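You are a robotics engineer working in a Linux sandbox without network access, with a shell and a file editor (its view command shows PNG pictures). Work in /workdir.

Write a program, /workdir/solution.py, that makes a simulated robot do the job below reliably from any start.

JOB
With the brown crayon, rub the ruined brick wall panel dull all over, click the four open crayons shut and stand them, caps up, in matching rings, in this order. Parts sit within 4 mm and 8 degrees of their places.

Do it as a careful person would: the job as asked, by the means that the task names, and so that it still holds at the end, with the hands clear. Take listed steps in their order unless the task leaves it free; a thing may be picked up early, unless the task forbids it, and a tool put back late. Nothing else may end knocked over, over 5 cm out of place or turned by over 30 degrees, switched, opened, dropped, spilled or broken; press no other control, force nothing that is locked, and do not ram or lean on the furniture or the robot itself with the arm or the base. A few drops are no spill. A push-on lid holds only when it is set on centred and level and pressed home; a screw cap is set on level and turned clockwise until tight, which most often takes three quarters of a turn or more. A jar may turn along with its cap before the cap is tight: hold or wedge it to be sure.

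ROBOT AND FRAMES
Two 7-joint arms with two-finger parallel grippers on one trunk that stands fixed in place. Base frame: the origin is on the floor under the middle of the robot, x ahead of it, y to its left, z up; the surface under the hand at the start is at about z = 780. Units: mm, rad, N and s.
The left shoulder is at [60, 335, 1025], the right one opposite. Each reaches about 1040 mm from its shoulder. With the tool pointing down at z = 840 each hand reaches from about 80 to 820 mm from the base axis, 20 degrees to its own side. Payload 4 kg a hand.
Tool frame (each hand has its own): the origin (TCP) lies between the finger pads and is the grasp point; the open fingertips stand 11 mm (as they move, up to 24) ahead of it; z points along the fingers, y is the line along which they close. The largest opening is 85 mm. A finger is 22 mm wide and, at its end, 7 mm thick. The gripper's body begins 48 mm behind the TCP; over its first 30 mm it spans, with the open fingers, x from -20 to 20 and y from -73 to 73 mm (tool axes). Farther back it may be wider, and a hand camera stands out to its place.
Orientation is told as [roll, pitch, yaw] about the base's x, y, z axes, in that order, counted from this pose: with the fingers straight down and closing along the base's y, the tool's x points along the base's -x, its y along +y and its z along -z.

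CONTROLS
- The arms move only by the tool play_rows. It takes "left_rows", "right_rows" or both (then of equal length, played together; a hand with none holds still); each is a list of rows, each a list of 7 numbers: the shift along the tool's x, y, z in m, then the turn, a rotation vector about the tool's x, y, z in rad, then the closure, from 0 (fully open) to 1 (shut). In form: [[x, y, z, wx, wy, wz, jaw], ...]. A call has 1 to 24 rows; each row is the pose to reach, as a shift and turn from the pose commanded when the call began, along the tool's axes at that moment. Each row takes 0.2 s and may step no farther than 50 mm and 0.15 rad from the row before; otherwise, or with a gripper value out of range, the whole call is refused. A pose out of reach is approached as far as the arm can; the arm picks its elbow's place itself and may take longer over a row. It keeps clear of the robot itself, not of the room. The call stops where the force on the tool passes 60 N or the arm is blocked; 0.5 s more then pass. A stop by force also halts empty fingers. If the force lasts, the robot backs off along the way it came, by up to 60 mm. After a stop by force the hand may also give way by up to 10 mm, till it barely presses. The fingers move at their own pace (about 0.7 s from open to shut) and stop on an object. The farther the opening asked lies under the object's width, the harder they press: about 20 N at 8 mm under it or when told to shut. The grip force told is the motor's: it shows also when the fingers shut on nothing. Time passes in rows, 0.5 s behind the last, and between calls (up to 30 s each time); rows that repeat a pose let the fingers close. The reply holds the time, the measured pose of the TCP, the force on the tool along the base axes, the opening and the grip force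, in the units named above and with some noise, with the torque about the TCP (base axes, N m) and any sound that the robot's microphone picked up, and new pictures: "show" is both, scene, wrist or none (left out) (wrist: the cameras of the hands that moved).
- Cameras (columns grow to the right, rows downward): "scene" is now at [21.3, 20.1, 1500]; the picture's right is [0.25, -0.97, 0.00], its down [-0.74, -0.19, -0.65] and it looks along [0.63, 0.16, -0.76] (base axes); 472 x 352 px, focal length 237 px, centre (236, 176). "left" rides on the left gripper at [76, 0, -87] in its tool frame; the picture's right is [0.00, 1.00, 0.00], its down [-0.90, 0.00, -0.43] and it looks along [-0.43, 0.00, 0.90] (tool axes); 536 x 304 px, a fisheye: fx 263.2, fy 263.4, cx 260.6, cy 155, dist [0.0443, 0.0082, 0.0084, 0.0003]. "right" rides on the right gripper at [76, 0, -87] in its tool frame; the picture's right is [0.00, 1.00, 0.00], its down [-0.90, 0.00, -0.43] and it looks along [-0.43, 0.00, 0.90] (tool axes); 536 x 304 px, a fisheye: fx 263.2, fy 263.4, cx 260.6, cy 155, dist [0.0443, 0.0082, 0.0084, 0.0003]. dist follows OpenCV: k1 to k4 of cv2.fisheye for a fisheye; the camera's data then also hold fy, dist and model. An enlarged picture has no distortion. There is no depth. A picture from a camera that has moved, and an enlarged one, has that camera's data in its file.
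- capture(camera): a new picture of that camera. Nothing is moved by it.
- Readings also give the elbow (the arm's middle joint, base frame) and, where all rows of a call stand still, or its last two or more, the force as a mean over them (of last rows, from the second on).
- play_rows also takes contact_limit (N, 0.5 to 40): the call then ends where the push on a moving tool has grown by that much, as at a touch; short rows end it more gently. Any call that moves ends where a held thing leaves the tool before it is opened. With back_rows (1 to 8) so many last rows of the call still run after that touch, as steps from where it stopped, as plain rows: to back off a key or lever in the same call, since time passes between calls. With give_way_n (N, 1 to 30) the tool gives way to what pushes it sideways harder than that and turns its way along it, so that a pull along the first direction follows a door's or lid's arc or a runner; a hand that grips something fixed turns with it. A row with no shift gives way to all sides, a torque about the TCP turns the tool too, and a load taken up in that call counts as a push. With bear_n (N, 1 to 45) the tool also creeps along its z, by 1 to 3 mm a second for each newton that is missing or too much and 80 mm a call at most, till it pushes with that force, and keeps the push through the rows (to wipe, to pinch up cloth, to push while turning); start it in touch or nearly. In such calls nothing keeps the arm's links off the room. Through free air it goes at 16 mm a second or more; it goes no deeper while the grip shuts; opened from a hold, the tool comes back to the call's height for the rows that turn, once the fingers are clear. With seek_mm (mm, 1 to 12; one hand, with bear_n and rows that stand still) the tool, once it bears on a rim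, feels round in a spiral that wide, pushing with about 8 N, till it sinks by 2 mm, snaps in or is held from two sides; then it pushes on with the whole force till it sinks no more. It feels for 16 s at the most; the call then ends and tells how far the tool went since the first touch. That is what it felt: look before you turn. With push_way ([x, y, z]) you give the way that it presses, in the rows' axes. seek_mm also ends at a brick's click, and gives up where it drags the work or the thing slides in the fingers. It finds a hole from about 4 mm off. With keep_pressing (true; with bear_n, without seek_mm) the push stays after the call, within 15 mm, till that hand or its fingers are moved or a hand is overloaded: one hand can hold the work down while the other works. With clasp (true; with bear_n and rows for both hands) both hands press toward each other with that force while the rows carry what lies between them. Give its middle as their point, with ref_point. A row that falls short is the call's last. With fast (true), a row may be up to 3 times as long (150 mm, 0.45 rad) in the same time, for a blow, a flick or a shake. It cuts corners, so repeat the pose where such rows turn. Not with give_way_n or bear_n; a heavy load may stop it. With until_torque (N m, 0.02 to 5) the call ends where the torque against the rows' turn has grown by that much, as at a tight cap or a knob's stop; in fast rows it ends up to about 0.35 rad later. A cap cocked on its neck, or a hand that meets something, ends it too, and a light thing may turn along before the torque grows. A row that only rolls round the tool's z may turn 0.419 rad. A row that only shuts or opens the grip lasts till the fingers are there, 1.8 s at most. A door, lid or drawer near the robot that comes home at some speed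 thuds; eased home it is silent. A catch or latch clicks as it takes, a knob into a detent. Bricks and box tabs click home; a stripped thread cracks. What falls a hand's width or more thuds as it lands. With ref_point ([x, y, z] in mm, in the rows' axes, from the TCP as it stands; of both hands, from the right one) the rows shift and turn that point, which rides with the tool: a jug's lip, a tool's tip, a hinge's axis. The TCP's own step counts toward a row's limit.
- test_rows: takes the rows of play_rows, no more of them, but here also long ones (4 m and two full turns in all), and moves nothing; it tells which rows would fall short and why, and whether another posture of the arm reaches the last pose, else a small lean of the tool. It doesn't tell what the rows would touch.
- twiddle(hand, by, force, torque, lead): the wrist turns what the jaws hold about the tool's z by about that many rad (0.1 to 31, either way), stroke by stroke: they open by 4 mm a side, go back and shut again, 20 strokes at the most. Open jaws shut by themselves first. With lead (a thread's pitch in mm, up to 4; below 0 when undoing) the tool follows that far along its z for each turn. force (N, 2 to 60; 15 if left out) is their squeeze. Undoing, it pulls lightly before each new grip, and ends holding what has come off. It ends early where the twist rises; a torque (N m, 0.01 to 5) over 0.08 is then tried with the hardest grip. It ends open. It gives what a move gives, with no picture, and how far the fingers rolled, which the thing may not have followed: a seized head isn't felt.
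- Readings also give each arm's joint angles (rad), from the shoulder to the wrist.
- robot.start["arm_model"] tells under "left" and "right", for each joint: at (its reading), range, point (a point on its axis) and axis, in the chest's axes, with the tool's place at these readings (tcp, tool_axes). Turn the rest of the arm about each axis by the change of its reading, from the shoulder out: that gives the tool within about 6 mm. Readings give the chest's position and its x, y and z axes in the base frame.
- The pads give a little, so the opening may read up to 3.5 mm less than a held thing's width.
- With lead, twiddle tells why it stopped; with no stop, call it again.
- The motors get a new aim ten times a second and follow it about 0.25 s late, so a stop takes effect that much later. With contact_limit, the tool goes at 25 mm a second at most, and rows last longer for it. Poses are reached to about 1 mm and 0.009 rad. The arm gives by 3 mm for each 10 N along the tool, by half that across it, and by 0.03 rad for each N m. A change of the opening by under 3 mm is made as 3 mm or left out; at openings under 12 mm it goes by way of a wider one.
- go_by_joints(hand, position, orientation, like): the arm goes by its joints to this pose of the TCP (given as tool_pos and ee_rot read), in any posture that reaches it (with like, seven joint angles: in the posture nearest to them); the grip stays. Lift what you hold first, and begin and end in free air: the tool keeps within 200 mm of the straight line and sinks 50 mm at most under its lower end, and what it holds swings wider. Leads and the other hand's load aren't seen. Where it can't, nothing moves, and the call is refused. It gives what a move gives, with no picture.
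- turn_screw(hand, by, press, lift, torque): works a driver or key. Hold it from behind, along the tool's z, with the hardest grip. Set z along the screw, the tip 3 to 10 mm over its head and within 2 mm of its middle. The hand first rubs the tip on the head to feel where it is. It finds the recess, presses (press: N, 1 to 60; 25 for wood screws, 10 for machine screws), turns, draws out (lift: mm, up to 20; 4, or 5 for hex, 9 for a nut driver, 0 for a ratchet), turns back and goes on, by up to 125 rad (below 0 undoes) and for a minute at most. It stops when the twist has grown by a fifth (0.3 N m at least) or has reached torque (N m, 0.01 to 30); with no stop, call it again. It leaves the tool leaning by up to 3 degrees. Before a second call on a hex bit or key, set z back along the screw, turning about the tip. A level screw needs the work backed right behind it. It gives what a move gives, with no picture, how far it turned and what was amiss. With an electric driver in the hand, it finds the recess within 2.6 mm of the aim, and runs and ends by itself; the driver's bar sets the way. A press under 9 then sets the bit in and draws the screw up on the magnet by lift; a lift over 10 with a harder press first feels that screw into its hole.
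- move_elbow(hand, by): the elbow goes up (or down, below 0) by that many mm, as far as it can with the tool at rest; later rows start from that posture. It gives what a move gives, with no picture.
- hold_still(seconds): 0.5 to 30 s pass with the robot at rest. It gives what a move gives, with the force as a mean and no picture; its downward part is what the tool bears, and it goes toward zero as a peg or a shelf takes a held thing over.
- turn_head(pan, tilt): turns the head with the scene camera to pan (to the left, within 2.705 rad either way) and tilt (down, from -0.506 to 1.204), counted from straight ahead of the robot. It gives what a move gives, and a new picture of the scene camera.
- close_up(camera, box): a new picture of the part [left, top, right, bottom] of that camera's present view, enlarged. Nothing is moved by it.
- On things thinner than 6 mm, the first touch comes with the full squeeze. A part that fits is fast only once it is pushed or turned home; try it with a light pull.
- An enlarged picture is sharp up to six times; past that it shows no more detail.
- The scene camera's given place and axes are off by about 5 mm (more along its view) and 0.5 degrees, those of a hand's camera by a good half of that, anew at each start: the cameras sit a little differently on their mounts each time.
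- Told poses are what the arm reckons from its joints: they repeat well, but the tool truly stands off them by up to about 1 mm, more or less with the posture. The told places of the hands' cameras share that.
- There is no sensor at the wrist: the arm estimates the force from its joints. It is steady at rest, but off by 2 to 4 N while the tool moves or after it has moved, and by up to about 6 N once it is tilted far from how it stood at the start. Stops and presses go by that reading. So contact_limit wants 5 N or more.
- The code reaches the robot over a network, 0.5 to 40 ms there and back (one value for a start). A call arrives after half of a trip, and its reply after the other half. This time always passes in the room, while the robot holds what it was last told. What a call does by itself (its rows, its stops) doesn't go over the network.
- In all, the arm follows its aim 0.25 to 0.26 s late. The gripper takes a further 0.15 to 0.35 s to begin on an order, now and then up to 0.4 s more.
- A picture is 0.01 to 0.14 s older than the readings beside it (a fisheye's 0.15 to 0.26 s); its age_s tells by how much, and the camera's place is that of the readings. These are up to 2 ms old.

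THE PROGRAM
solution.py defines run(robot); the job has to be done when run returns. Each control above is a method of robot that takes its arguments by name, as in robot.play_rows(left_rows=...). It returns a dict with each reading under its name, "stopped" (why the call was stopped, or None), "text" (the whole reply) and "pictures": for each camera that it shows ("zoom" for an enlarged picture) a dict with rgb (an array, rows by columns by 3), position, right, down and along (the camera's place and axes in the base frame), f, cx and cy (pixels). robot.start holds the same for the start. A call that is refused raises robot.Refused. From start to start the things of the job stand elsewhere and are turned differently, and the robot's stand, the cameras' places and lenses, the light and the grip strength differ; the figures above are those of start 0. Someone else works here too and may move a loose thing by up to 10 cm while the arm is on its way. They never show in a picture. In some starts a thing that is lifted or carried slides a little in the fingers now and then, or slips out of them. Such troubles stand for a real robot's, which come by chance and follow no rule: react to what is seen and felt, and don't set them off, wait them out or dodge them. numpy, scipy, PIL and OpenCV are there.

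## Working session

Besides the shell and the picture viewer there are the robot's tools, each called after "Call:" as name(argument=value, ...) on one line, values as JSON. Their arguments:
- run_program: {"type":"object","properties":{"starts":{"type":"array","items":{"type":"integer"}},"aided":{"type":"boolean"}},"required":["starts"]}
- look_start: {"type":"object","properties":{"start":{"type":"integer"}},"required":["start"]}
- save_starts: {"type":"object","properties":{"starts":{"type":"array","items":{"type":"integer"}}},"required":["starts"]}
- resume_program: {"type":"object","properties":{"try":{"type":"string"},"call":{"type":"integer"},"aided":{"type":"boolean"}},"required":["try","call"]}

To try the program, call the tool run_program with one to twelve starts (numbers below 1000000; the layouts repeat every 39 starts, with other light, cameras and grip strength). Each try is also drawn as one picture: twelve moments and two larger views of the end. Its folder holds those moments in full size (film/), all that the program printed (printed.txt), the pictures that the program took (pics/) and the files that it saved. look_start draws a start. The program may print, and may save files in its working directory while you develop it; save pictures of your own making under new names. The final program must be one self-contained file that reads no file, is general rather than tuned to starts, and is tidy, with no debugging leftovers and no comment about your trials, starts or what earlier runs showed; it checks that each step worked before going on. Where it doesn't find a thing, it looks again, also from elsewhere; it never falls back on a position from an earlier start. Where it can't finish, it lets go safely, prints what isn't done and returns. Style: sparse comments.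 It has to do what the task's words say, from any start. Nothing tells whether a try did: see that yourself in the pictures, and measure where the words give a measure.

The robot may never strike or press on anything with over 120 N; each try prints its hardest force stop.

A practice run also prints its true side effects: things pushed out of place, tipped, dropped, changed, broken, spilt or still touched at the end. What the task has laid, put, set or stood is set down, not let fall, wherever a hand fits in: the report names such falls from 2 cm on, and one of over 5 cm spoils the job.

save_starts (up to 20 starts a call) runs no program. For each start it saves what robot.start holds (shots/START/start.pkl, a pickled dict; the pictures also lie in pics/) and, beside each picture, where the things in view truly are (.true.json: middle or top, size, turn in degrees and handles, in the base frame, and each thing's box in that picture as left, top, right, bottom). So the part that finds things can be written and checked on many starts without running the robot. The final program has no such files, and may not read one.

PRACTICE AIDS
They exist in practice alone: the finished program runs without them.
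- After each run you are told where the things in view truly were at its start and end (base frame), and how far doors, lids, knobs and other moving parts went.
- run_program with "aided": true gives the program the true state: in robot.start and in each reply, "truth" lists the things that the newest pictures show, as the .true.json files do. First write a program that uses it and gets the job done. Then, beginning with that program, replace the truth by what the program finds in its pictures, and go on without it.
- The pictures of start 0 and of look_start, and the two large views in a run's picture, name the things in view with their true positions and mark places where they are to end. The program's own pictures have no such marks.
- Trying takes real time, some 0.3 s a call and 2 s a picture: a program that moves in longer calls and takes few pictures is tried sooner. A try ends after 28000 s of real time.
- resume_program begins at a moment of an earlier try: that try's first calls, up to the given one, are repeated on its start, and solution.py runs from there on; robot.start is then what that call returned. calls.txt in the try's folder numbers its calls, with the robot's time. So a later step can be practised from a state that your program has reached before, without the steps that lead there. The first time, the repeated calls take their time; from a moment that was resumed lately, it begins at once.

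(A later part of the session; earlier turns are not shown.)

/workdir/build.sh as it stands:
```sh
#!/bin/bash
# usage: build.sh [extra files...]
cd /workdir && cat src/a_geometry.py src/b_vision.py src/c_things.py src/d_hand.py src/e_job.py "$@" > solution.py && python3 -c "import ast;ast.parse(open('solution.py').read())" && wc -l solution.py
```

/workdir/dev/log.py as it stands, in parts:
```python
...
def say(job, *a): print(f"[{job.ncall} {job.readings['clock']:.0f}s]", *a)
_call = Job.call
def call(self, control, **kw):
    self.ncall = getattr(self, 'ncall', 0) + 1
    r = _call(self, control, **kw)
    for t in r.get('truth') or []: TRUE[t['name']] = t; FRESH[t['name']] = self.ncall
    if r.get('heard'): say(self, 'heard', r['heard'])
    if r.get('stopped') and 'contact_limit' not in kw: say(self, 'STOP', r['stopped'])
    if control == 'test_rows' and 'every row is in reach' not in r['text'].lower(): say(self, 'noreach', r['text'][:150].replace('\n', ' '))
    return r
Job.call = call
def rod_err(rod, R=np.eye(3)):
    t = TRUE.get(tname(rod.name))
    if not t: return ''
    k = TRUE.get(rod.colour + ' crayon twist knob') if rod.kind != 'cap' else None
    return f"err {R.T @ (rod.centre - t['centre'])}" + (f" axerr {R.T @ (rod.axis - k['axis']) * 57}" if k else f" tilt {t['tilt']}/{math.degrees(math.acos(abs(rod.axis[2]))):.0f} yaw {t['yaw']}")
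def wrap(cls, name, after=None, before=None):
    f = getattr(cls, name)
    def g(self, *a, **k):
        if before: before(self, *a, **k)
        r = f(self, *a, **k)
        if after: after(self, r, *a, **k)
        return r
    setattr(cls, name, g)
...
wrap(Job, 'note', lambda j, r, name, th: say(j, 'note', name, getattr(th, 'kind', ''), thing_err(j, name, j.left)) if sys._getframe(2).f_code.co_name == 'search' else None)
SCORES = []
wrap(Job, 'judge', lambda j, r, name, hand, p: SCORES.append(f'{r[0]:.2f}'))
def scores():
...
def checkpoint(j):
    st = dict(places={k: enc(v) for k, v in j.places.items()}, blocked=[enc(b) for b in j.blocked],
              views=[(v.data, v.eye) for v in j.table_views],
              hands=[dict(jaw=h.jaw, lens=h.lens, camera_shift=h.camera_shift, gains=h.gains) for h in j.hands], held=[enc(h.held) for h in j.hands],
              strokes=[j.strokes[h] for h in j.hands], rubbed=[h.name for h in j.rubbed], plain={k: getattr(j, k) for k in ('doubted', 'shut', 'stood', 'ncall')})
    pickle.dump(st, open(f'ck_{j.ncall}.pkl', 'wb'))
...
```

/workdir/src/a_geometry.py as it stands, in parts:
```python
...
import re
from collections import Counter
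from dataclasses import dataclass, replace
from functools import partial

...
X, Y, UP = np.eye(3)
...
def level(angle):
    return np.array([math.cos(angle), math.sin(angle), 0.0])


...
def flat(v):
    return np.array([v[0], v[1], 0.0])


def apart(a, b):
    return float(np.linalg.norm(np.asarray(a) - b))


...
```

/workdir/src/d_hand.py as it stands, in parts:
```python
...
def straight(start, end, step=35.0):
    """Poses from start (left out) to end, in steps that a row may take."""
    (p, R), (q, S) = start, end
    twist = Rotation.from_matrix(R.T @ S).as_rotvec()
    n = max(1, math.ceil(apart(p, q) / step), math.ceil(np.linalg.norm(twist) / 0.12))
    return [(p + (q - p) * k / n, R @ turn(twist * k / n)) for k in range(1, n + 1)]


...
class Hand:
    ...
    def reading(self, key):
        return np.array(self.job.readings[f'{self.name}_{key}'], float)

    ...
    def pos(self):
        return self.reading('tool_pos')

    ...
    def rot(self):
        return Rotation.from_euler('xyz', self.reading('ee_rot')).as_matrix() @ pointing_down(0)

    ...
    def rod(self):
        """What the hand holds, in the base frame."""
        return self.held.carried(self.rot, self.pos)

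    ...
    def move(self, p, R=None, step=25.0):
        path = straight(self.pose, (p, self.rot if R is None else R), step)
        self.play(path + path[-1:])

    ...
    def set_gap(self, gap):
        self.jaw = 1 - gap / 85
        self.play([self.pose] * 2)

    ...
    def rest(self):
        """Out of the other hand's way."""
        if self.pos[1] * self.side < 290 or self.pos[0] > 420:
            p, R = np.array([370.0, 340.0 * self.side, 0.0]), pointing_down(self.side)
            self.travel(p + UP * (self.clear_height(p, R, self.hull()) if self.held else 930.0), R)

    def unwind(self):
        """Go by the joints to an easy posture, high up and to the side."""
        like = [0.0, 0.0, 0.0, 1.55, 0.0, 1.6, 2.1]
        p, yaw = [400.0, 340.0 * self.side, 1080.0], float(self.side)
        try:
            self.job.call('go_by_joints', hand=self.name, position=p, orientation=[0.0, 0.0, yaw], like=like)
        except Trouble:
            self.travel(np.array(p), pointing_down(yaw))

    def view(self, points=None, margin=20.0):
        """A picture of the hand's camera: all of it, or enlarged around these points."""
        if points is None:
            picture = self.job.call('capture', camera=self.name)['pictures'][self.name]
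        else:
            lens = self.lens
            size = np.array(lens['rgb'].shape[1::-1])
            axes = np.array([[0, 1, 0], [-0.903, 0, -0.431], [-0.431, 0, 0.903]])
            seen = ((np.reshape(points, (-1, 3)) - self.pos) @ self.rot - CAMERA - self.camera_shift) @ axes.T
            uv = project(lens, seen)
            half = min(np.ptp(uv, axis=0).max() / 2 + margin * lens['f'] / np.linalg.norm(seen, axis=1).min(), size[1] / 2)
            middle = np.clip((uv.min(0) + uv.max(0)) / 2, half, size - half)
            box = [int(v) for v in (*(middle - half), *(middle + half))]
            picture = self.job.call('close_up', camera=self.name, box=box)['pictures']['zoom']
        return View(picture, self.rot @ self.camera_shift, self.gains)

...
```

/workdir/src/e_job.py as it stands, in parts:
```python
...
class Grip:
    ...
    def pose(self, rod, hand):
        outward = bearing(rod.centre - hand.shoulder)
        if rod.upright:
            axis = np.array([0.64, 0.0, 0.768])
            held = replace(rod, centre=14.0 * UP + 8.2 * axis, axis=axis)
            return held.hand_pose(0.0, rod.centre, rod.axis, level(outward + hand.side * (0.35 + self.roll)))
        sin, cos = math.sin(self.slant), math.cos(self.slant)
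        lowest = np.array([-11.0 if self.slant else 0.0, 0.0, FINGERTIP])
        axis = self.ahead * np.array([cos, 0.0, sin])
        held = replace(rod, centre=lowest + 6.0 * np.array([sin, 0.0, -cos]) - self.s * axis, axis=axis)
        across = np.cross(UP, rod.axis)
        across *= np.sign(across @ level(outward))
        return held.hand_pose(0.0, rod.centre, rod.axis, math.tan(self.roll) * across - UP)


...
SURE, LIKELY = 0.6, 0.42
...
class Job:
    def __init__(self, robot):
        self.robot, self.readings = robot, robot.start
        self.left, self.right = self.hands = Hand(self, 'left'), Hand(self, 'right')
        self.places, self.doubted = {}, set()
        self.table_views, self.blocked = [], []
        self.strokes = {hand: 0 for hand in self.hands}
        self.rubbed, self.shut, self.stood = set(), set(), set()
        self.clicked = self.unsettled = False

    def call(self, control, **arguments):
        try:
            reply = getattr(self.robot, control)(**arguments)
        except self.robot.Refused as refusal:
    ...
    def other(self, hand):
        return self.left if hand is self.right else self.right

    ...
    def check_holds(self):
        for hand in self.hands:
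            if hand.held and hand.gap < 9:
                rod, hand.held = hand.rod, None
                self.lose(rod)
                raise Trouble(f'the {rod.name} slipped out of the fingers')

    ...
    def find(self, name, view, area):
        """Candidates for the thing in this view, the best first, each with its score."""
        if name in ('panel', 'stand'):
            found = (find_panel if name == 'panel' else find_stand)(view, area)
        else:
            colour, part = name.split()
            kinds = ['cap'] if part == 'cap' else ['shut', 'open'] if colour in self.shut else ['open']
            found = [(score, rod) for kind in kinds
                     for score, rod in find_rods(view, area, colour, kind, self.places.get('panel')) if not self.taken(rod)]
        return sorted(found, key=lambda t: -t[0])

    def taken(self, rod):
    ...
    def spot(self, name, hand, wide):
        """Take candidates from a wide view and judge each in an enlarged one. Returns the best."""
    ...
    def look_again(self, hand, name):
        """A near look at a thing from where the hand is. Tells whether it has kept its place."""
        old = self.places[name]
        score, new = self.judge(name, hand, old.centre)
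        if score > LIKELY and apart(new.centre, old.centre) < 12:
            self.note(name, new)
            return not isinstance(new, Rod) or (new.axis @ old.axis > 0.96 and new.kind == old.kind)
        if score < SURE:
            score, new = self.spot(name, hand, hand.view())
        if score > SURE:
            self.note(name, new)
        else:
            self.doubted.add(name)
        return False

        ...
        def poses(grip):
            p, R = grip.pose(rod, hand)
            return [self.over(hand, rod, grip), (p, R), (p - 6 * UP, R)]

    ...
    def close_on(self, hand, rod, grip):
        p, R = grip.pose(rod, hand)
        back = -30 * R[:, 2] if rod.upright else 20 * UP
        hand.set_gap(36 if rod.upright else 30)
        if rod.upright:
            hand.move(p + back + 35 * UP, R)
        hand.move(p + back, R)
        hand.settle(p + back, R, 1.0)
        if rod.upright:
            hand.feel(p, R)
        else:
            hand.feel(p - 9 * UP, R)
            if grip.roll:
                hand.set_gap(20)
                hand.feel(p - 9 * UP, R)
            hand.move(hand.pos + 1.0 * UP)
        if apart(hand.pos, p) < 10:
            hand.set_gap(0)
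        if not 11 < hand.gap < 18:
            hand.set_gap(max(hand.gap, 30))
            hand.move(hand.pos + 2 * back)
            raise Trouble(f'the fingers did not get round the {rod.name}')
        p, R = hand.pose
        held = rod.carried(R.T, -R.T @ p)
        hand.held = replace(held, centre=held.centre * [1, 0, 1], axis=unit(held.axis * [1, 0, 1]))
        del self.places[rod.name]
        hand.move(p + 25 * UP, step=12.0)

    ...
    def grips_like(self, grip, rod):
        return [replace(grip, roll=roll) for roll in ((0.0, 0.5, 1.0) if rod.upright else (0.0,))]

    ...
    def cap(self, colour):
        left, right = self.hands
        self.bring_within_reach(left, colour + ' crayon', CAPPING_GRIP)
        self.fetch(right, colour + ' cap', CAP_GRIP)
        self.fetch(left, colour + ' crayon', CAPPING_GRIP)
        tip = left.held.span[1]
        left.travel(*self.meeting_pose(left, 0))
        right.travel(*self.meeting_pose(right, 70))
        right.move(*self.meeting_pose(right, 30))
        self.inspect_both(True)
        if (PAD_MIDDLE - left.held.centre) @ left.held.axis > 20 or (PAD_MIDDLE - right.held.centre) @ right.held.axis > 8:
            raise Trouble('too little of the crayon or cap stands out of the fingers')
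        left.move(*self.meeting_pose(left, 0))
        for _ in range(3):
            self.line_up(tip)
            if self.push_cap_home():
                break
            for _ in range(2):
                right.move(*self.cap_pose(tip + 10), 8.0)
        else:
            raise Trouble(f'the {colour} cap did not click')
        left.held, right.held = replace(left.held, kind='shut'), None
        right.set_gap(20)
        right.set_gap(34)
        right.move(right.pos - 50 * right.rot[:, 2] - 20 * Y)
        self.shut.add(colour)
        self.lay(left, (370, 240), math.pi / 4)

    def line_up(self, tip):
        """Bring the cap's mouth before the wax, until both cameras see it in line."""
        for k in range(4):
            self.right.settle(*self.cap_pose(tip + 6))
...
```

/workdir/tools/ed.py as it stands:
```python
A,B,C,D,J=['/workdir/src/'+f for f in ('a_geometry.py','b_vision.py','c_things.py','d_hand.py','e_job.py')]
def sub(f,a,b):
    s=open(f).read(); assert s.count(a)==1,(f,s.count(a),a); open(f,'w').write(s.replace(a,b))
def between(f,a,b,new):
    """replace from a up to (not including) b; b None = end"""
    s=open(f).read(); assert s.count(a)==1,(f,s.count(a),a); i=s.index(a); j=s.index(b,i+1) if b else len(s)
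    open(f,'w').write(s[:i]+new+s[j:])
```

```bash
cd /workdir && python3 - <<'E'
exec(open('/workdir/tools/ed.py').read())
sub(J,"level(outward + hand.side * (0.35 + self.roll)))","level(outward + hand.side * (1.2 + self.roll)))")
sub(J,"((0.0, 0.5, 1.0) if rod.upright else (0.0,))","((0.0, -0.4, 0.4, -0.85) if rod.upright else (0.0,))")
sub(J,'''        left.held, right.held = replace(left.held, kind='shut'), None
        right.set_gap(20)
        right.set_gap(34)
        right.move(right.pos - 50 * right.rot[:, 2] - 20 * Y)
        self.shut.add(colour)
''','''        self.shut.add(colour)
        left.held, right.held = replace(left.held, kind='shut'), None
        right.set_gap(20)
        right.set_gap(34)
        right.move(right.pos - 50 * right.rot[:, 2] - 20 * Y)
''')
sub(J,"self.table_views, self.blocked = [], []","self.table_views, self.blocked, self.mistakes = [], [], []")
sub(J,"        return sorted(found, key=lambda t: -t[0])\n",'''        wrong = [point for mistaken, point in self.mistakes if mistaken == name]
        return sorted((t for t in found if t[0] > SURE or all(apart(t[1].centre, point) > 15 for point in wrong)),
                      key=lambda t: -t[0])
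''')
sub(J,'''        if score < SURE:
            score, new = self.spot(name, hand, hand.view())
''','''        self.mistakes.append((name, old.centre))
        if score < SURE:
            score, new = self.spot(name, hand, hand.view())
''')
sub(J,'''        if not 11 < hand.gap < 18:
''','''        if not 11 < hand.gap < 18:
            self.mistakes.append((rod.name, rod.centre))
''')
between(D,"    def unwind(self)","    def view(self",'''    def unwind(self):
        """Where the arm is twisted, go by the joints to an easy posture, high up and to the side."""
        easy = np.array([0.0, 0.0, 0.0, 1.55, 0.0, 1.6, 2.1])
        if np.all(np.abs(self.reading('joint angles') - easy) < [1.3, 1.6, 1.3, 9, 1.3, 1.6, 9]):
            return
        if self.pos[2] < 990:
            self.job.other(self).rest()
            self.play(straight(self.pose, (flat(self.pos) + 1000 * UP, self.rot)), show='none')
        self.job.call('go_by_joints', hand=self.name, position=[400.0, 340.0 * self.side, 1080.0],
                      orientation=[0.0, 0.0, float(self.side)], like=easy.tolist())

''')
sub(J,'''        for hand in self.hands:
            hand.unwind()
        for hand in self.hands:
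            self.other(hand).rest()
''','''        for hand in self.hands:
            self.other(hand).rest()
''')
sub(J,'''            self.unsettled = False
            step()
''','''            self.unsettled = False
            for hand in self.hands:
                hand.unwind()
            step()
''')
sub(D,'''        self.job.call('go_by_joints', hand=self.name, position=[400.0, 340.0 * self.side, 1080.0],
                      orientation=[0.0, 0.0, float(self.side)], like=easy.tolist())
''','''        with suppress(Trouble):
            self.job.call('go_by_joints', hand=self.name, position=[400.0, 340.0 * self.side, 1080.0],
                          orientation=[0.0, 0.0, float(self.side)], like=easy.tolist())
''')
sub(A,"from collections import Counter\n","from collections import Counter\nfrom contextlib import suppress\n")
L='/workdir/dev/log.py'
sub(L,"    if r.get('heard'): say","""    if control == 'go_by_joints': say(self, 'joints', kw['hand'], self.q0, '->', np.array(r[kw['hand'] + '_joint angles']))
    if r.get('heard'): say""")
sub(L,"    r = _call(self, control, **kw)\n","""    if control == 'go_by_joints': self.q0 = np.array(self.readings[kw['hand'] + '_joint angles'])
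    if self.readings['clock'] > 2300 or COUNT['look'] > 26 or COUNT['trouble'] > 9: raise SystemExit('dev budget')
    r = _call(self, control, **kw)
""")
sub(L,"def rod_err(rod","""COUNT = Counter()
_play = Hand.play
def play(self, poses, **k):
    try: return _play(self, poses, **k)
    except Trouble as t:
        if 'get there' in str(t) and not k: say(self.job, 'SHORT', self.name, 'at', self.pos, 'for', poses[-1][0], 'q', self.reading('joint angles'), [f.name for f in traceback.extract_stack()[-7:-1]])
        raise
Hand.play = play
def rod_err(rod""")
sub(L,"SCORES = []\n","""wrap(Job, 'look_down', before=lambda *a: COUNT.update(['look']))
wrap(Job, 'let_go', before=lambda *a: COUNT.update(['trouble']))
wrap(Job, 'push_cap_home', before=lambda j: say(j, '  q', j.left.reading('joint angles'), j.right.reading('joint angles')))
wrap(Job, 'check_wax', before=lambda j, h: say(j, '  q', j.left.reading('joint angles'), j.right.reading('joint angles')))
wrap(Job, 'watch', lambda j, r, ring: say(j, '  q', j.left.reading('joint angles'), j.right.reading('joint angles')))
SCORES = []
""")
sub(L,"for k in ('doubted', 'shut', 'stood', 'ncall')","for k in ('doubted', 'shut', 'stood', 'ncall', 'mistakes')")
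E
./build.sh dev/log.py
```

```text
1625 solution.py
```

```bash
cd /workdir && for d in runs/015* runs/014* runs/016* runs/02[123]*; do echo $d $(stat -c '%y' $d/solution.py $d/printed.txt $d/film.png | cut -c12-19) $(wc -l < $d/calls.txt) $(tail -1 $d/calls.txt) $(ls $d/pics | wc -l); done
```

```text
runs/015_start0 22:23:08 22:23:09 00:00:00 32 32 34.8 s play_rows 40
runs/015_start17 22:23:11 22:23:12 00:00:00 32 32 32.1 s play_rows 40
runs/015_start2 22:22:58 22:22:59 00:00:00 32 32 31.7 s play_rows 40
runs/015_start20 22:22:09 22:22:09 00:00:00 32 32 31.2 s play_rows 40
runs/015_start23 22:22:10 22:22:10 00:00:00 32 32 30.9 s play_rows 40
runs/015_start33 22:22:11 22:22:11 00:00:00 32 32 33.3 s play_rows 40
runs/015_start5 22:22:01 22:22:01 00:00:00 32 32 31.3 s play_rows 40
runs/015_start8 22:23:13 22:23:13 00:00:00 32 32 30.6 s play_rows 40
runs/014_start3 22:16:27 22:17:53 00:00:00 39 39 52.5 s close_up 4
runs/016_start4 22:55:44 22:59:51 00:00:00 139 139 243.2 s play_rows 68
runs/021_start4 00:13:42 00:17:53 00:00:00 125 125 231.1 s play_rows 74
runs/022_start4 00:28:50 01:23:13 00:00:00 1188 1188 2219.0 s capture 478
runs/023_start4 01:35:26 02:17:23 00:00:00 1174 1174 2259.1 s play_rows 852
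```

Call:
run_program(starts=[39,41,45,46], aided=true)

```text
start 39: the program ran to its end; ended at 825 s after 476 calls; force stops 0; side effects: none; picture: runs/024_start39/film.png
truly, at the start (base frame, mm): brown crayon middle [530.0, -4.0, 794.0], turned -128.0 degrees; ruined brick wall panel middle [664.0, 55.0, 790.0], turned -104.0 degrees; crayon stand middle [660.0, 295.0, 810.0], turned -90.0 degrees; red crayon middle [555.0, 265.0, 794.0], turned 0.0 degrees; green crayon middle [500.0, 265.0, 794.0], turned 0.0 degrees; yellow crayon middle [775.0, -70.0, 794.0], turned 0.0 degrees; red crayon cap middle [630.0, 190.0, 794.0], turned 90.0 degrees; brown crayon cap middle [630.0, -90.0, 806.0], turned -90.0 degrees; green crayon cap middle [515.0, 140.0, 794.0], turned 90.0 degrees; yellow crayon cap middle [700.0, -60.0, 794.0], turned 90.0 degrees; green crayon stick middle [500.0, 226.0, 794.0], slid to 14.0 (shut 0.0, open 28.0); green crayon twist knob middle [500.0, 317.0, 794.0], turned to 630.0 degrees (shut 0.0, open 1260.0); red crayon stick middle [555.0, 226.0, 794.0], slid to 14.0 (shut 0.0, open 28.0); red crayon twist knob middle [555.0, 317.0, 794.0], turned to 630.0 degrees (shut 0.0, open 1260.0); brown crayon twist knob middle [497.0, -44.0, 794.0], turned to 1260.0 degrees (shut 0.0, open 1260.0); brown crayon stick middle [563.0, 38.0, 794.0], slid to 28.0 (shut 0.0, open 28.0)
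truly, at the end (base frame, mm): brown crayon middle [370.0, 50.0, 787.0], turned -1.0 degrees; ruined brick wall panel middle [664.0, 55.0, 790.0], turned -104.0 degrees; crayon stand middle [660.0, 295.0, 810.0], turned -90.0 degrees; red crayon middle [555.0, 265.0, 794.0], turned 0.0 degrees; green crayon middle [500.0, 265.0, 794.0], turned 0.0 degrees; yellow crayon middle [775.0, -70.0, 794.0], turned 0.0 degrees; red crayon cap middle [630.0, 190.0, 794.0], turned 90.0 degrees; brown crayon cap middle [630.0, -90.0, 806.0], turned -90.0 degrees; green crayon cap middle [515.0, 140.0, 794.0], turned 90.0 degrees; yellow crayon cap middle [700.0, -60.0, 794.0], turned 90.0 degrees; wet paste panel middle [520.0, -225.0, 782.0], turned -96.0 degrees; heat tool switch middle [596.0, -441.0, 840.0], slid to 0.0 (shut 0.0, open 14.0); heat tool middle [599.0, -424.0, 807.0], turned -102.0 degrees; pine plinth middle [715.0, -375.0, 789.0], turned -87.0 degrees; powdered panel middle [700.0, -230.0, 782.0], turned -82.0 degrees; brown crayon twist knob middle [422.0, 49.0, 787.0], turned to 1127.3 degrees (shut 0.0, open 1260.0)
truly, parts that move: green crayon stick slides from 0 (shut) to 28 (open) mm: 14 at the start, 14 to 14 on the way, 14 at the end; green crayon twist knob turns from 0 (shut) to 1260 (open) degrees: 630 at the start, 630 to 630 on the way, 630 at the end; red crayon stick slides from 0 (shut) to 28 (open) mm: 14 at the start, 14 to 14 on the way, 14 at the end; red crayon twist knob turns from 0 (shut) to 1260 (open) degrees: 630 at the start, 630 to 630 on the way, 630 at the end; brown crayon twist knob turns from 0 (shut) to 1260 (open) degrees: 1260 at the start, 1127.3 to 1260 on the way, 1127.3 at the end; brown crayon stick slides from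 0 (shut) to 28 (open) mm: 28 at the start, 25 to 28 on the way, 25.1 at the end; heat tool switch slides from 0 (shut) to 14 (open) mm: 0 at the start, 0 to 0 on the way, 0 at the end; yellow crayon twist knob turns from 0 (shut) to 1260 (open) degrees: 630 at the start, 630 to 630 on the way, 630 at the end
 0.00 0.00 0.36 NOT FOUND
Trouble: the brown cap does not lie still.
[331 642s] == let_go 
[333 647s] == cap brown
[339 657s] note brown cap cap [632.  -90.8 806. ] UP err [-0.4 -2.1 -0. ] tilt 0/0 yaw -90.0
[347 664s] look right brown cap False sc 0.00 0.39 0.40 NOT FOUND
[351 670s] note brown cap cap [632.2 -91.  806. ] UP err [-0.4 -2.4 -0. ] tilt 0/0 yaw -90.0
[358 676s] look right brown cap False sc 0.00 0.00 0.34 NOT FOUND
[362 682s] note brown cap cap [632.  -90.8 806. ] UP err [-0.4 -2.1 -0. ] tilt 0/0 yaw -90.0
[369 688s] look right brown cap False sc 0.00 0.00 0.34 NOT FOUND
[373 694s] note brown cap cap [632. -91. 806.] UP err [-0.2 -2.2 -0. ] tilt 0/0 yaw -90.0
[379 700s] look right brown cap False sc 0.00 0.00 NOT FOUND
Trouble: the brown cap does not lie still.
[379 700s] == let_go 
[381 705s] == cap brown
[387 715s] note brown cap cap [632.2 -90.8 806. ] UP err [-0.6 -2.3 -0. ] tilt 0/0 yaw -90.0
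[394 721s] look right brown cap False sc 0.00 0.38 NOT FOUND
[398 727s] note brown cap cap [632.  -90.5 806. ] UP err [-0.7 -2.  -0. ] tilt 0/0 yaw -90.0
[405 733s] look right brown cap False sc 0.00 0.00 0.39 NOT FOUND
[409 739s] note brown cap cap [632.2 -91.  806. ] UP err [-0.4 -2.4 -0. ] tilt 0/0 yaw -90.0
[415 745s] look right brown cap False sc 0.00 0.42 NOT FOUND
[419 752s] note brown cap cap [632.2 -91.  806. ] UP err [-0.4 -2.4 -0. ] tilt 0/0 yaw -90.0
[426 758s] look right brown cap False sc 0.00 0.00 0.39 NOT FOUND
Trouble: the brown cap does not lie still.
[426 758s] == let_go 
[428 762s] == cap brown
[434 772s] note brown cap cap [632. -91. 806.] UP err [-0.2 -2.2 -0. ] tilt 0/0 yaw -90.0
[441 778s] look right brown cap False sc 0.00 0.39 NOT FOUND
[445 784s] note brown cap cap [632.  -90.8 806. ] UP err [-0.4 -2.1 -0. ] tilt 0/0 yaw -90.0
[452 791s] look right brown cap False sc 0.00 0.00 0.42 NOT FOUND
[456 797s] note brown cap cap [632.2 -90.8 806. ] UP err [-0.6 -2.3 -0. ] tilt 0/0 yaw -90.0
[463 803s] look right brown cap False sc 0.00 0.00 0.40 NOT FOUND
[467 809s] note brown cap cap [632.2 -90.8 806. ] UP err [-0.6 -2.3 -0. ] tilt 0/0 yaw -90.0
[473 816s] look right brown cap False sc 0.00 0.42 NOT FOUND
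Trouble: the brown cap does not lie still.
[473 816s] == let_go 
Not done: capping the brown crayon, capping the yellow crayon, capping the green crayon, capping the red crayon, standing the green crayon, standing the yellow crayon, standing the red crayon, standing the brown crayon.
[476 825s] END ['left', 'right'] set() set()

start 41: the program ran to its end; ended at 1288 s after 709 calls; force stops 4, the hardest at 71 N; side effects: none; picture: runs/024_start41/film.png
truly, at the start (base frame, mm): brown crayon middle [579.0, -204.0, 794.0], turned -128.0 degrees; ruined brick wall panel middle [713.0, -145.0, 790.0], turned -104.0 degrees; crayon stand middle [710.0, 95.0, 810.0], turned -90.0 degrees; red crayon middle [605.0, 65.0, 794.0], turned 0.0 degrees; green crayon middle [550.0, 65.0, 794.0], turned 0.0 degrees; yellow crayon middle [825.0, -270.0, 794.0], turned 0.0 degrees; red crayon cap middle [680.0, -10.0, 794.0], turned 90.0 degrees; brown crayon cap middle [680.0, -290.0, 806.0], turned -90.0 degrees; green crayon cap middle [565.0, -60.0, 794.0], turned 90.0 degrees; yellow crayon cap middle [750.0, -260.0, 794.0], turned 90.0 degrees; green crayon twist knob middle [550.0, 117.0, 794.0], turned to 630.0 degrees (shut 0.0, open 1260.0); green crayon stick middle [550.0, 26.0, 794.0], slid to 14.0 (shut 0.0, open 28.0); red crayon twist knob middle [605.0, 117.0, 794.0], turned to 630.0 degrees (shut 0.0, open 1260.0); red crayon stick middle [605.0, 26.0, 794.0], slid to 14.0 (shut 0.0, open 28.0); brown crayon twist knob middle [547.0, -244.0, 794.0], turned to 1260.0 degrees (shut 0.0, open 1260.0); wet paste panel middle [570.0, -425.0, 782.0], turned -96.0 degrees
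truly, at the end (base frame, mm): brown crayon middle [369.0, 51.0, 787.0], turned -92.0 degrees; ruined brick wall panel middle [713.0, -145.0, 790.0], turned -104.0 degrees; crayon stand middle [710.0, 95.0, 810.0], turned -90.0 degrees; red crayon middle [382.0, 181.0, 787.0], turned 135.0 degrees; green crayon middle [372.0, -1.0, 787.0], turned -91.0 degrees; yellow crayon middle [372.0, 241.0, 787.0], turned 135.0 degrees; red crayon cap middle [421.0, 221.0, 787.0], turned -45.0 degrees; brown crayon cap middle [314.0, 50.0, 787.0], turned -90.0 degrees; green crayon cap middle [316.0, 0.0, 787.0], turned 89.0 degrees; yellow crayon cap middle [411.0, 281.0, 787.0], turned -45.0 degrees; wet paste panel middle [570.0, -425.0, 782.0], turned -96.0 degrees; yellow crayon stick middle [399.0, 269.0, 787.0], slid to 14.0 (shut 0.0, open 28.0); red crayon stick middle [409.0, 209.0, 787.0], slid to 14.0 (shut 0.0, open 28.0); yellow crayon twist knob middle [335.0, 204.0, 787.0], turned to 630.0 degrees (shut 0.0, open 1260.0); blank grey board middle [565.0, 380.0, 781.0], turned -93.0 degrees; glazed brick panel middle [575.0, 230.0, 782.0], turned -85.0 degrees
truly, parts that move: green crayon twist knob turns from 0 (shut) to 1260 (open) degrees: 630 at the start, 630 to 630 on the way, 630 at the end; green crayon stick slides from 0 (shut) to 28 (open) mm: 14 at the start, 14 to 14 on the way, 14 at the end; red crayon twist knob turns from 0 (shut) to 1260 (open) degrees: 630 at the start, 630 to 630 on the way, 630 at the end; red crayon stick slides from 0 (shut) to 28 (open) mm: 14 at the start, 14 to 14 on the way, 14 at the end; brown crayon twist knob turns from 0 (shut) to 1260 (open) degrees: 1260 at the start, 1138.5 to 1260 on the way, 1138.5 at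 the end; brown crayon stick slides from 0 (shut) to 28 (open) mm: 28 at the start, 25.3 to 28 on the way, 25.3 at the end; white crayon twist knob turns from 0 (shut) to 1260 (open) degrees: 630 at the start, 630 to 630 on the way, 630 at the end; yellow crayon twist knob turns from 0 (shut) to 1260 (open) degrees: 630 at the start, 630 to 630 on the way, 630 at the end
he arm
[681 1231s] noreach right hand would fall short: row 7, 8, 9, 10 (row 7: joint 7 at its end (1 is at the shoulder); short by 9.0 mm and 0.838 rad; another posture of the 
[682 1231s] noreach right hand would fall short: row 7, 8, 9, 10 (row 7: joint 7 at its end (1 is at the shoulder); short by 11.0 mm and 0.942 rad; another posture of the
[685 1237s]   q [ 1.3  0.7 -0.1  2.2  1.6  0.8 -2.8] [ 0.3  0.6 -0.6  1.4  0.7  0.8  2.5]
   ring green n1 sc 1.00 [738.  121.7] d [-0. -0.] err [3.  1.7]
[688 1244s] SHORT left at [584.8  70.  945.1] for [720.1 119.9 941.5] q [ 0.6  0.5 -0.1  1.9  1.5  0.6  0. ] ['work', 'try_to', 'g', 'g', 'stand_up', 'travel']
Trouble: the left hand did not get there: it fell short.
[688 1244s] == let_go 
[690 1246s] == lay left
[691 1247s] STOP stopped in row 6 (left hand): the force on the tool passed its limit at 66 N (the readings are from after the stop) (hand on the other arm); the commanded pose is now the measured one
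[691 1247s] SHORT right at [ 600.     8.7 1021.3] for [ 370. -340.  930.] q [ 0.3  0.5 -0.6  1.5  0.7  0.7  2.3] ['g', 'let_go', 'g', 'lay', 'rest', 'travel']
Trouble: the right hand did not get there: stopped in row 6 (left hand): the force on the tool passed its limit at 66 N (the readings are from after the stop) (hand on the other arm); the commanded pose is now the measured one.
[691 1247s] == let_go 
[693 1250s] == lay left
[694 1252s] STOP stopped in row 7 (left hand): the force on the tool passed its limit at 60 N (the readings are from after the stop); the commanded pose is now the measured one
[694 1252s] SHORT right at [ 562.3  -61.7 1031.3] for [ 370. -340.  930.] q [ 0.1  0.4 -0.6  1.6  0.5  0.8  2.2] ['g', 'let_go', 'g', 'lay', 'rest', 'travel']
Trouble: the right hand did not get there: stopped in row 7 (left hand): the force on the tool passed its limit at 60 N (the readings are from after the stop); the commanded pose is now the measured one.
[694 1252s] == let_go 
[696 1254s] == lay left
[701 1266s]    held green crayon n1 sc 0.90 prior-true [ 1.2  0.8  0.   0.  -0.4] fit-true [ 1.3  0.9 -0.3  0.5  0.3] 
[703 1269s]   feel left True short [ 0.  -0.1 14. ] z 805.3 F [-0.9 -0.9 -1. ] [-0.5 -0.2  0.7] 
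[709 1288s] joints left [ 1.2  0.3 -0.2  2.1  1.1  1.  -2.1] -> [-0.1  0.1 -0.   1.7  0.   1.4  2.2]
Not done: standing the green crayon, standing the yellow crayon, standing the red crayon, standing the brown crayon.
[709 1288s] END ['left', 'right'] {'green', 'yellow', 'brown', 'red'} set()

start 45: the program ran to its end; ended at 1507 s after 869 calls; force stops 0; side effects: none; picture: runs/024_start45/film.png
truly, at the start (base frame, mm): brown crayon middle [579.0, -104.0, 794.0], turned -128.0 degrees; ruined brick wall panel middle [714.0, -45.0, 790.0], turned -104.0 degrees; crayon stand middle [710.0, 195.0, 810.0], turned -90.0 degrees; red crayon middle [605.0, 165.0, 794.0], turned 0.0 degrees; green crayon middle [550.0, 165.0, 794.0], turned 0.0 degrees; yellow crayon middle [825.0, -170.0, 794.0], turned 0.0 degrees; red crayon cap middle [680.0, 90.0, 794.0], turned 90.0 degrees; brown crayon cap middle [680.0, -190.0, 806.0], turned -90.0 degrees; green crayon cap middle [565.0, 40.0, 794.0], turned 90.0 degrees; yellow crayon cap middle [750.0, -160.0, 794.0], turned 90.0 degrees; brown crayon twist knob middle [547.0, -144.0, 794.0], turned to 1260.0 degrees (shut 0.0, open 1260.0); green crayon twist knob middle [550.0, 217.0, 794.0], turned to 630.0 degrees (shut 0.0, open 1260.0); green crayon stick middle [550.0, 126.0, 794.0], slid to 14.0 (shut 0.0, open 28.0); red crayon twist knob middle [605.0, 217.0, 794.0], turned to 630.0 degrees (shut 0.0, open 1260.0); red crayon stick middle [605.0, 126.0, 794.0], slid to 14.0 (shut 0.0, open 28.0); wet paste panel middle [570.0, -325.0, 782.0], turned -96.0 degrees
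truly, at the end (base frame, mm): brown crayon middle [370.0, 240.0, 787.0], turned -45.0 degrees; ruined brick wall panel middle [714.0, -45.0, 790.0], turned -104.0 degrees; crayon stand middle [710.0, 195.0, 810.0], turned -90.0 degrees; red crayon middle [341.0, 351.0, 787.0], turned 136.0 degrees; green crayon middle [370.0, 50.0, 787.0], turned -91.0 degrees; yellow crayon middle [360.0, 300.0, 787.0], turned 135.0 degrees; red crayon cap middle [379.0, 390.0, 787.0], turned -44.0 degrees; brown crayon cap middle [409.0, 279.0, 787.0], turned 134.0 degrees; green crayon cap middle [315.0, 50.0, 787.0], turned 89.0 degrees; yellow crayon cap middle [400.0, 339.0, 788.0], turned -45.0 degrees; wet paste panel middle [570.0, -325.0, 782.0], turned -96.0 degrees; yellow crayon stick middle [388.0, 328.0, 787.0], slid to 14.0 (shut 0.0, open 28.0); red crayon stick middle [368.0, 379.0, 787.0], slid to 14.0 (shut 0.0, open 28.0); brown crayon stick middle [404.0, 273.0, 787.0], slid to 22.1 (shut 0.0, open 28.0); yellow crayon twist knob middle [323.0, 263.0, 787.0], turned to 630.0 degrees (shut 0.0, open 1260.0); brown crayon twist knob middle [333.0, 203.0, 787.0], turned to 994.8 degrees (shut 0.0, open 1260.0)
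truly, parts that move: brown crayon twist knob turns from 0 (shut) to 1260 (open) degrees: 1260 at the start, 994.8 to 1260 on the way, 994.8 at the end; green crayon twist knob turns from 0 (shut) to 1260 (open) degrees: 630 at the start, 630 to 630 on the way, 630 at the end; green crayon stick slides from 0 (shut) to 28 (open) mm: 14 at the start, 14 to 14 on the way, 14 at the end; red crayon twist knob turns from 0 (shut) to 1260 (open) degrees: 630 at the start, 630 to 630 on the way, 630 at the end; red crayon stick slides from 0 (shut) to 28 (open) mm: 14 at the start, 14 to 14 on the way, 14 at the end; heat tool switch slides from 0 (shut) to 14 (open) mm: 0 at the start, 0 to 0 on the way, 0 at the end; brown crayon stick slides from 0 (shut) to 28 (open) mm: 28 at the start, 22.1 to 28 on the way, 22.1 at the end; yellow crayon twist knob turns from 0 (shut) to 1260 (open) degrees: 630 at the start, 630 to 630 on the way, 630 at the end
 [721.7 221.4 942.1] q [ 0.4  0.4 -0.2  2.1  1.7  0.5 -0.2] ['work', 'try_to', 'g', 'g', 'stand_up', 'travel']
Trouble: the left hand did not get there: it fell short.
[814 1400s] == let_go 
[816 1401s] == lay left
[821 1413s]    held green crayon n1 sc 0.89 prior-true [-1.1  0.5 -0.6 -0.  -0.1] fit-true [-1.1  1.3 -0.5  0.4  0.4] 
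[823 1416s]   feel left True short [ 1.1 -0.  15.1] z 806.0 F [ 1.1 -0.3  3. ] [ 0.4 -0.3  3.5] 
[829 1436s] joints left [ 0.9  0.2 -0.6  2.2  1.1  1.  -2.1] -> [-0.2  0.1 -0.2  1.7  0.   1.4  2.2]
[829 1436s] == stand_up green
[835 1446s] look left green crayon True sc 0.81 [370.1  49.9 787.5] 180 err [ 1.1 -0.9  0.4] axerr [-0. -0. -0.]
[839 1453s]   feel left True short [-0.3 -0.6  7.9] z 804.8 F [1.7 0.6 1.7] [-0.1 -0.4  5.1] 
[842 1456s] took left green crayon roll 0.0 gap 14.3 41.4 [ 3.4 -0.  29.1] [-7.1  0.  -7. ] q [ 1.1  0.7 -0.3  2.4  1.7  1.  -2.9]
[844 1456s] noreach right hand would fall short: row 8, 9, 10 (row 8: joint 7 at its end (1 is at the shoulder); short by 7.0 mm and 0.593 rad; another posture of the arm
[845 1456s] noreach right hand would fall short: row 8, 9, 10 (row 8: joint 7 at its end (1 is at the shoulder); short by 10.0 mm and 0.75 rad; no clear posture reaches t
[846 1456s] noreach right hand would fall short: row 7, 8, 9, 10 (row 7: joint 7 at its end (1 is at the shoulder); short by 10.0 mm and 0.803 rad; another posture of the
[847 1456s] noreach right hand would fall short: row 7, 8, 9, 10 (row 7: joint 7 at its end (1 is at the shoulder); short by 12.0 mm and 0.925 rad; another posture of the
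[851 1464s]   q [ 1.1  0.7 -0.3  2.4  1.7  1.  -2.9] [0.9 0.7 0.2 1.1 0.  0.8 2.8]
   ring green n1 sc 1.00 [740.  223.3] d [0.1 0.1] err [5.  3.3]
[854 1471s] SHORT left at [576.9 156.1 941.8] for [721.8 221.5 941.9] q [ 0.4  0.4 -0.2  2.1  1.7  0.5 -0.2] ['work', 'try_to', 'g', 'g', 'stand_up', 'travel']
Trouble: the left hand did not get there: it fell short.
[854 1471s] == let_go 
[856 1473s] == lay left
[861 1485s]    held green crayon n1 sc 0.89 prior-true [-0.7  0.6  0.2  0.1 -0.3] fit-true [-0.7  1.3  0.4  0.5  0.3] 
[863 1488s]   feel left True short [ 0.6  0.  15.1] z 806.1 F [0.  0.  2.5] [0.2 0.3 2.5] 
[869 1507s] joints left [ 0.9  0.2 -0.5  2.2  1.1  1.  -2.1] -> [-0.2  0.1 -0.2  1.7  0.   1.4  2.1]
Not done: standing the green crayon, standing the yellow crayon, standing the red crayon, standing the brown crayon.
[869 1507s] END ['right', 'left'] {'green', 'brown', 'yellow', 'red'} set()

start 46: the program ran to its end; ended at 1459 s after 807 calls; force stops 0; side effects: none; picture: runs/024_start46/film.png
truly, at the start (base frame, mm): brown crayon middle [530.0, -103.0, 794.0], turned -128.0 degrees; ruined brick wall panel middle [664.0, -45.0, 790.0], turned -104.0 degrees; crayon stand middle [660.0, 195.0, 810.0], turned -90.0 degrees; red crayon middle [555.0, 165.0, 794.0], turned 0.0 degrees; green crayon middle [500.0, 165.0, 794.0], turned 0.0 degrees; yellow crayon middle [775.0, -170.0, 794.0], turned 0.0 degrees; red crayon cap middle [630.0, 90.0, 794.0], turned 90.0 degrees; brown crayon cap middle [630.0, -190.0, 806.0], turned -90.0 degrees; green crayon cap middle [515.0, 40.0, 794.0], turned 90.0 degrees; yellow crayon cap middle [700.0, -160.0, 794.0], turned 90.0 degrees; green crayon stick middle [500.0, 126.0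, 794.0], slid to 14.0 (shut 0.0, open 28.0); green crayon twist knob middle [500.0, 217.0, 794.0], turned to 630.0 degrees (shut 0.0, open 1260.0); red crayon stick middle [555.0, 126.0, 794.0], slid to 14.0 (shut 0.0, open 28.0); red crayon twist knob middle [555.0, 217.0, 794.0], turned to 630.0 degrees (shut 0.0, open 1260.0); brown crayon twist knob middle [497.0, -144.0, 794.0], turned to 1260.0 degrees (shut 0.0, open 1260.0); brown crayon stick middle [563.0, -62.0, 794.0], slid to 28.0 (shut 0.0, open 28.0)
truly, at the end (base frame, mm): brown crayon middle [371.0, 241.0, 787.0], turned 38.0 degrees; ruined brick wall panel middle [664.0, -45.0, 790.0], turned -104.0 degrees; crayon stand middle [660.0, 195.0, 810.0], turned -90.0 degrees; red crayon middle [339.0, 350.0, 787.0], turned 135.0 degrees; green crayon middle [370.0, 49.0, 787.0], turned -91.0 degrees; yellow crayon middle [359.0, 301.0, 787.0], turned -45.0 degrees; red crayon cap middle [378.0, 390.0, 787.0], turned -45.0 degrees; brown crayon cap middle [410.0, 280.0, 787.0], turned 134.0 degrees; green crayon cap middle [314.0, 50.0, 787.0], turned 89.0 degrees; yellow crayon cap middle [398.0, 340.0, 787.0], turned -45.0 degrees; wet paste panel middle [520.0, -325.0, 782.0], turned -96.0 degrees; yellow crayon stick middle [387.0, 328.0, 787.0], slid to 14.0 (shut 0.0, open 28.0); red crayon stick middle [367.0, 378.0, 787.0], slid to 14.0 (shut 0.0, open 28.0); brown crayon stick middle [408.0, 278.0, 787.0], slid to 27.5 (shut 0.0, open 28.0); yellow crayon twist knob middle [322.0, 264.0, 787.0], turned to 630.0 degrees (shut 0.0, open 1260.0); heat tool switch middle [596.0, -541.0, 840.0], slid to 0.0 (shut 0.0, open 14.0)
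truly, parts that move: green crayon stick slides from 0 (shut) to 28 (open) mm: 14 at the start, 14 to 14 on the way, 14 at the end; green crayon twist knob turns from 0 (shut) to 1260 (open) degrees: 630 at the start, 630 to 630 on the way, 630 at the end; red crayon stick slides from 0 (shut) to 28 (open) mm: 14 at the start, 14 to 14 on the way, 14 at the end; red crayon twist knob turns from 0 (shut) to 1260 (open) degrees: 630 at the start, 630 to 630 on the way, 630 at the end; brown crayon twist knob turns from 0 (shut) to 1260 (open) degrees: 1260 at the start, 1235.8 to 1260 on the way, 1235.8 at the end; brown crayon stick slides from 0 (shut) to 28 (open) mm: 28 at the start, 27.5 to 28 on the way, 27.5 at the end; heat tool switch slides from 0 (shut) to 14 (open) mm: 0 at the start, 0 to 0 on the way, 0 at the end; yellow crayon twist knob turns from 0 (shut) to 1260 (open) degrees: 630 at the start, 630 to 630 on the way, 630 at the end
8] q [ 0.5  0.4 -0.2  2.2  1.7  0.6 -0.6] ['work', 'try_to', 'g', 'g', 'stand_up', 'travel']
Trouble: the left hand did not get there: it fell short.
[755 1358s] == let_go 
[757 1359s] == lay left
[761 1369s]    held green crayon n1 sc 0.91 prior-true [-1.1  0.2 -0.5  0.1  0.4] fit-true [-0.6  0.9 -0.4  0.1  1. ] 
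[763 1372s]   feel left True short [ 0.4 -1.1 14.6] z 805.9 F [-1.8 -0.2  2.2] [-1.2 -0.8  2.5] 
[769 1392s] joints left [ 0.9  0.2 -0.5  2.2  1.1  1.  -2.1] -> [-0.2  0.1 -0.2  1.7  0.   1.4  2.2]
[769 1392s] == stand_up green
[775 1402s] look left green crayon True sc 0.84 [370.1  49.  787.5] 180 err [ 0.4 -1.  -0.3] axerr [0.  0.2 0. ]
[779 1409s]   feel left True short [-0.4 -0.1  7.9] z 804.8 F [-2.4  0.7  1.1] [-2.7  0.1  3.4] 
[782 1413s] took left green crayon roll 0.0 gap 14.4 27.2 [ 3.4  0.  29.4] [-7.1 -0.  -7.1] q [ 1.1  0.7 -0.3  2.4  1.7  1.  -2.9]
[784 1413s] noreach right hand would fall short: row 8, 9, 10 (row 8: joint 7 at its end (1 is at the shoulder); short by 5.0 mm and 0.471 rad; another posture of the arm
[785 1413s] noreach right hand would fall short: row 8, 9, 10 (row 8: joint 7 at its end (1 is at the shoulder); short by 7.0 mm and 0.593 rad; another posture of the arm
[786 1413s] noreach right hand would fall short: row 7, 8, 9 (row 7: joint 7 at its end (1 is at the shoulder); short by 8.0 mm and 0.698 rad; another posture of the arm 
[787 1413s] noreach right hand would fall short: row 7, 8, 9, 10 (row 7: joint 7 at its end (1 is at the shoulder); short by 10.0 mm and 0.803 rad; another posture of the
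[790 1419s]   q [ 1.1  0.7 -0.3  2.4  1.7  1.  -2.9] [ 0.6  0.7 -0.5  1.2  0.7  0.9  2.3]
   ring green n1 sc 1.00 [688.6 221.2] d [-0.  -0.2] err [3.6 1.2]
[793 1425s] SHORT left at [520.2 141.2 940.9] for [670.3 219.3 942.2] q [ 0.5  0.4 -0.2  2.2  1.7  0.6 -0.6] ['work', 'try_to', 'g', 'g', 'stand_up', 'travel']
Trouble: the left hand did not get there: it fell short.
[793 1425s] == let_go 
[795 1427s] == lay left
[799 1437s]    held green crayon n1 sc 0.91 prior-true [-0.4  0.3 -0.7 -0.2  0.5] fit-true [-0.7  1.2 -0.8 -0.   0.9] 
[801 1440s]   feel left True short [ 0.4 -0.3 14.8] z 805.8 F [-1.9 -0.6  0. ] [-1.9  0.2  2.9] 
[807 1459s] joints left [ 0.9  0.2 -0.5  2.2  1.1  1.  -2.1] -> [-0.2  0.1 -0.2  1.7  0.   1.4  2.2]
Not done: standing the green crayon, standing the yellow crayon, standing the red crayon, standing the brown crayon.
[807 1459s] END ['left', 'right'] {'green', 'yellow', 'red', 'brown'} set()
```

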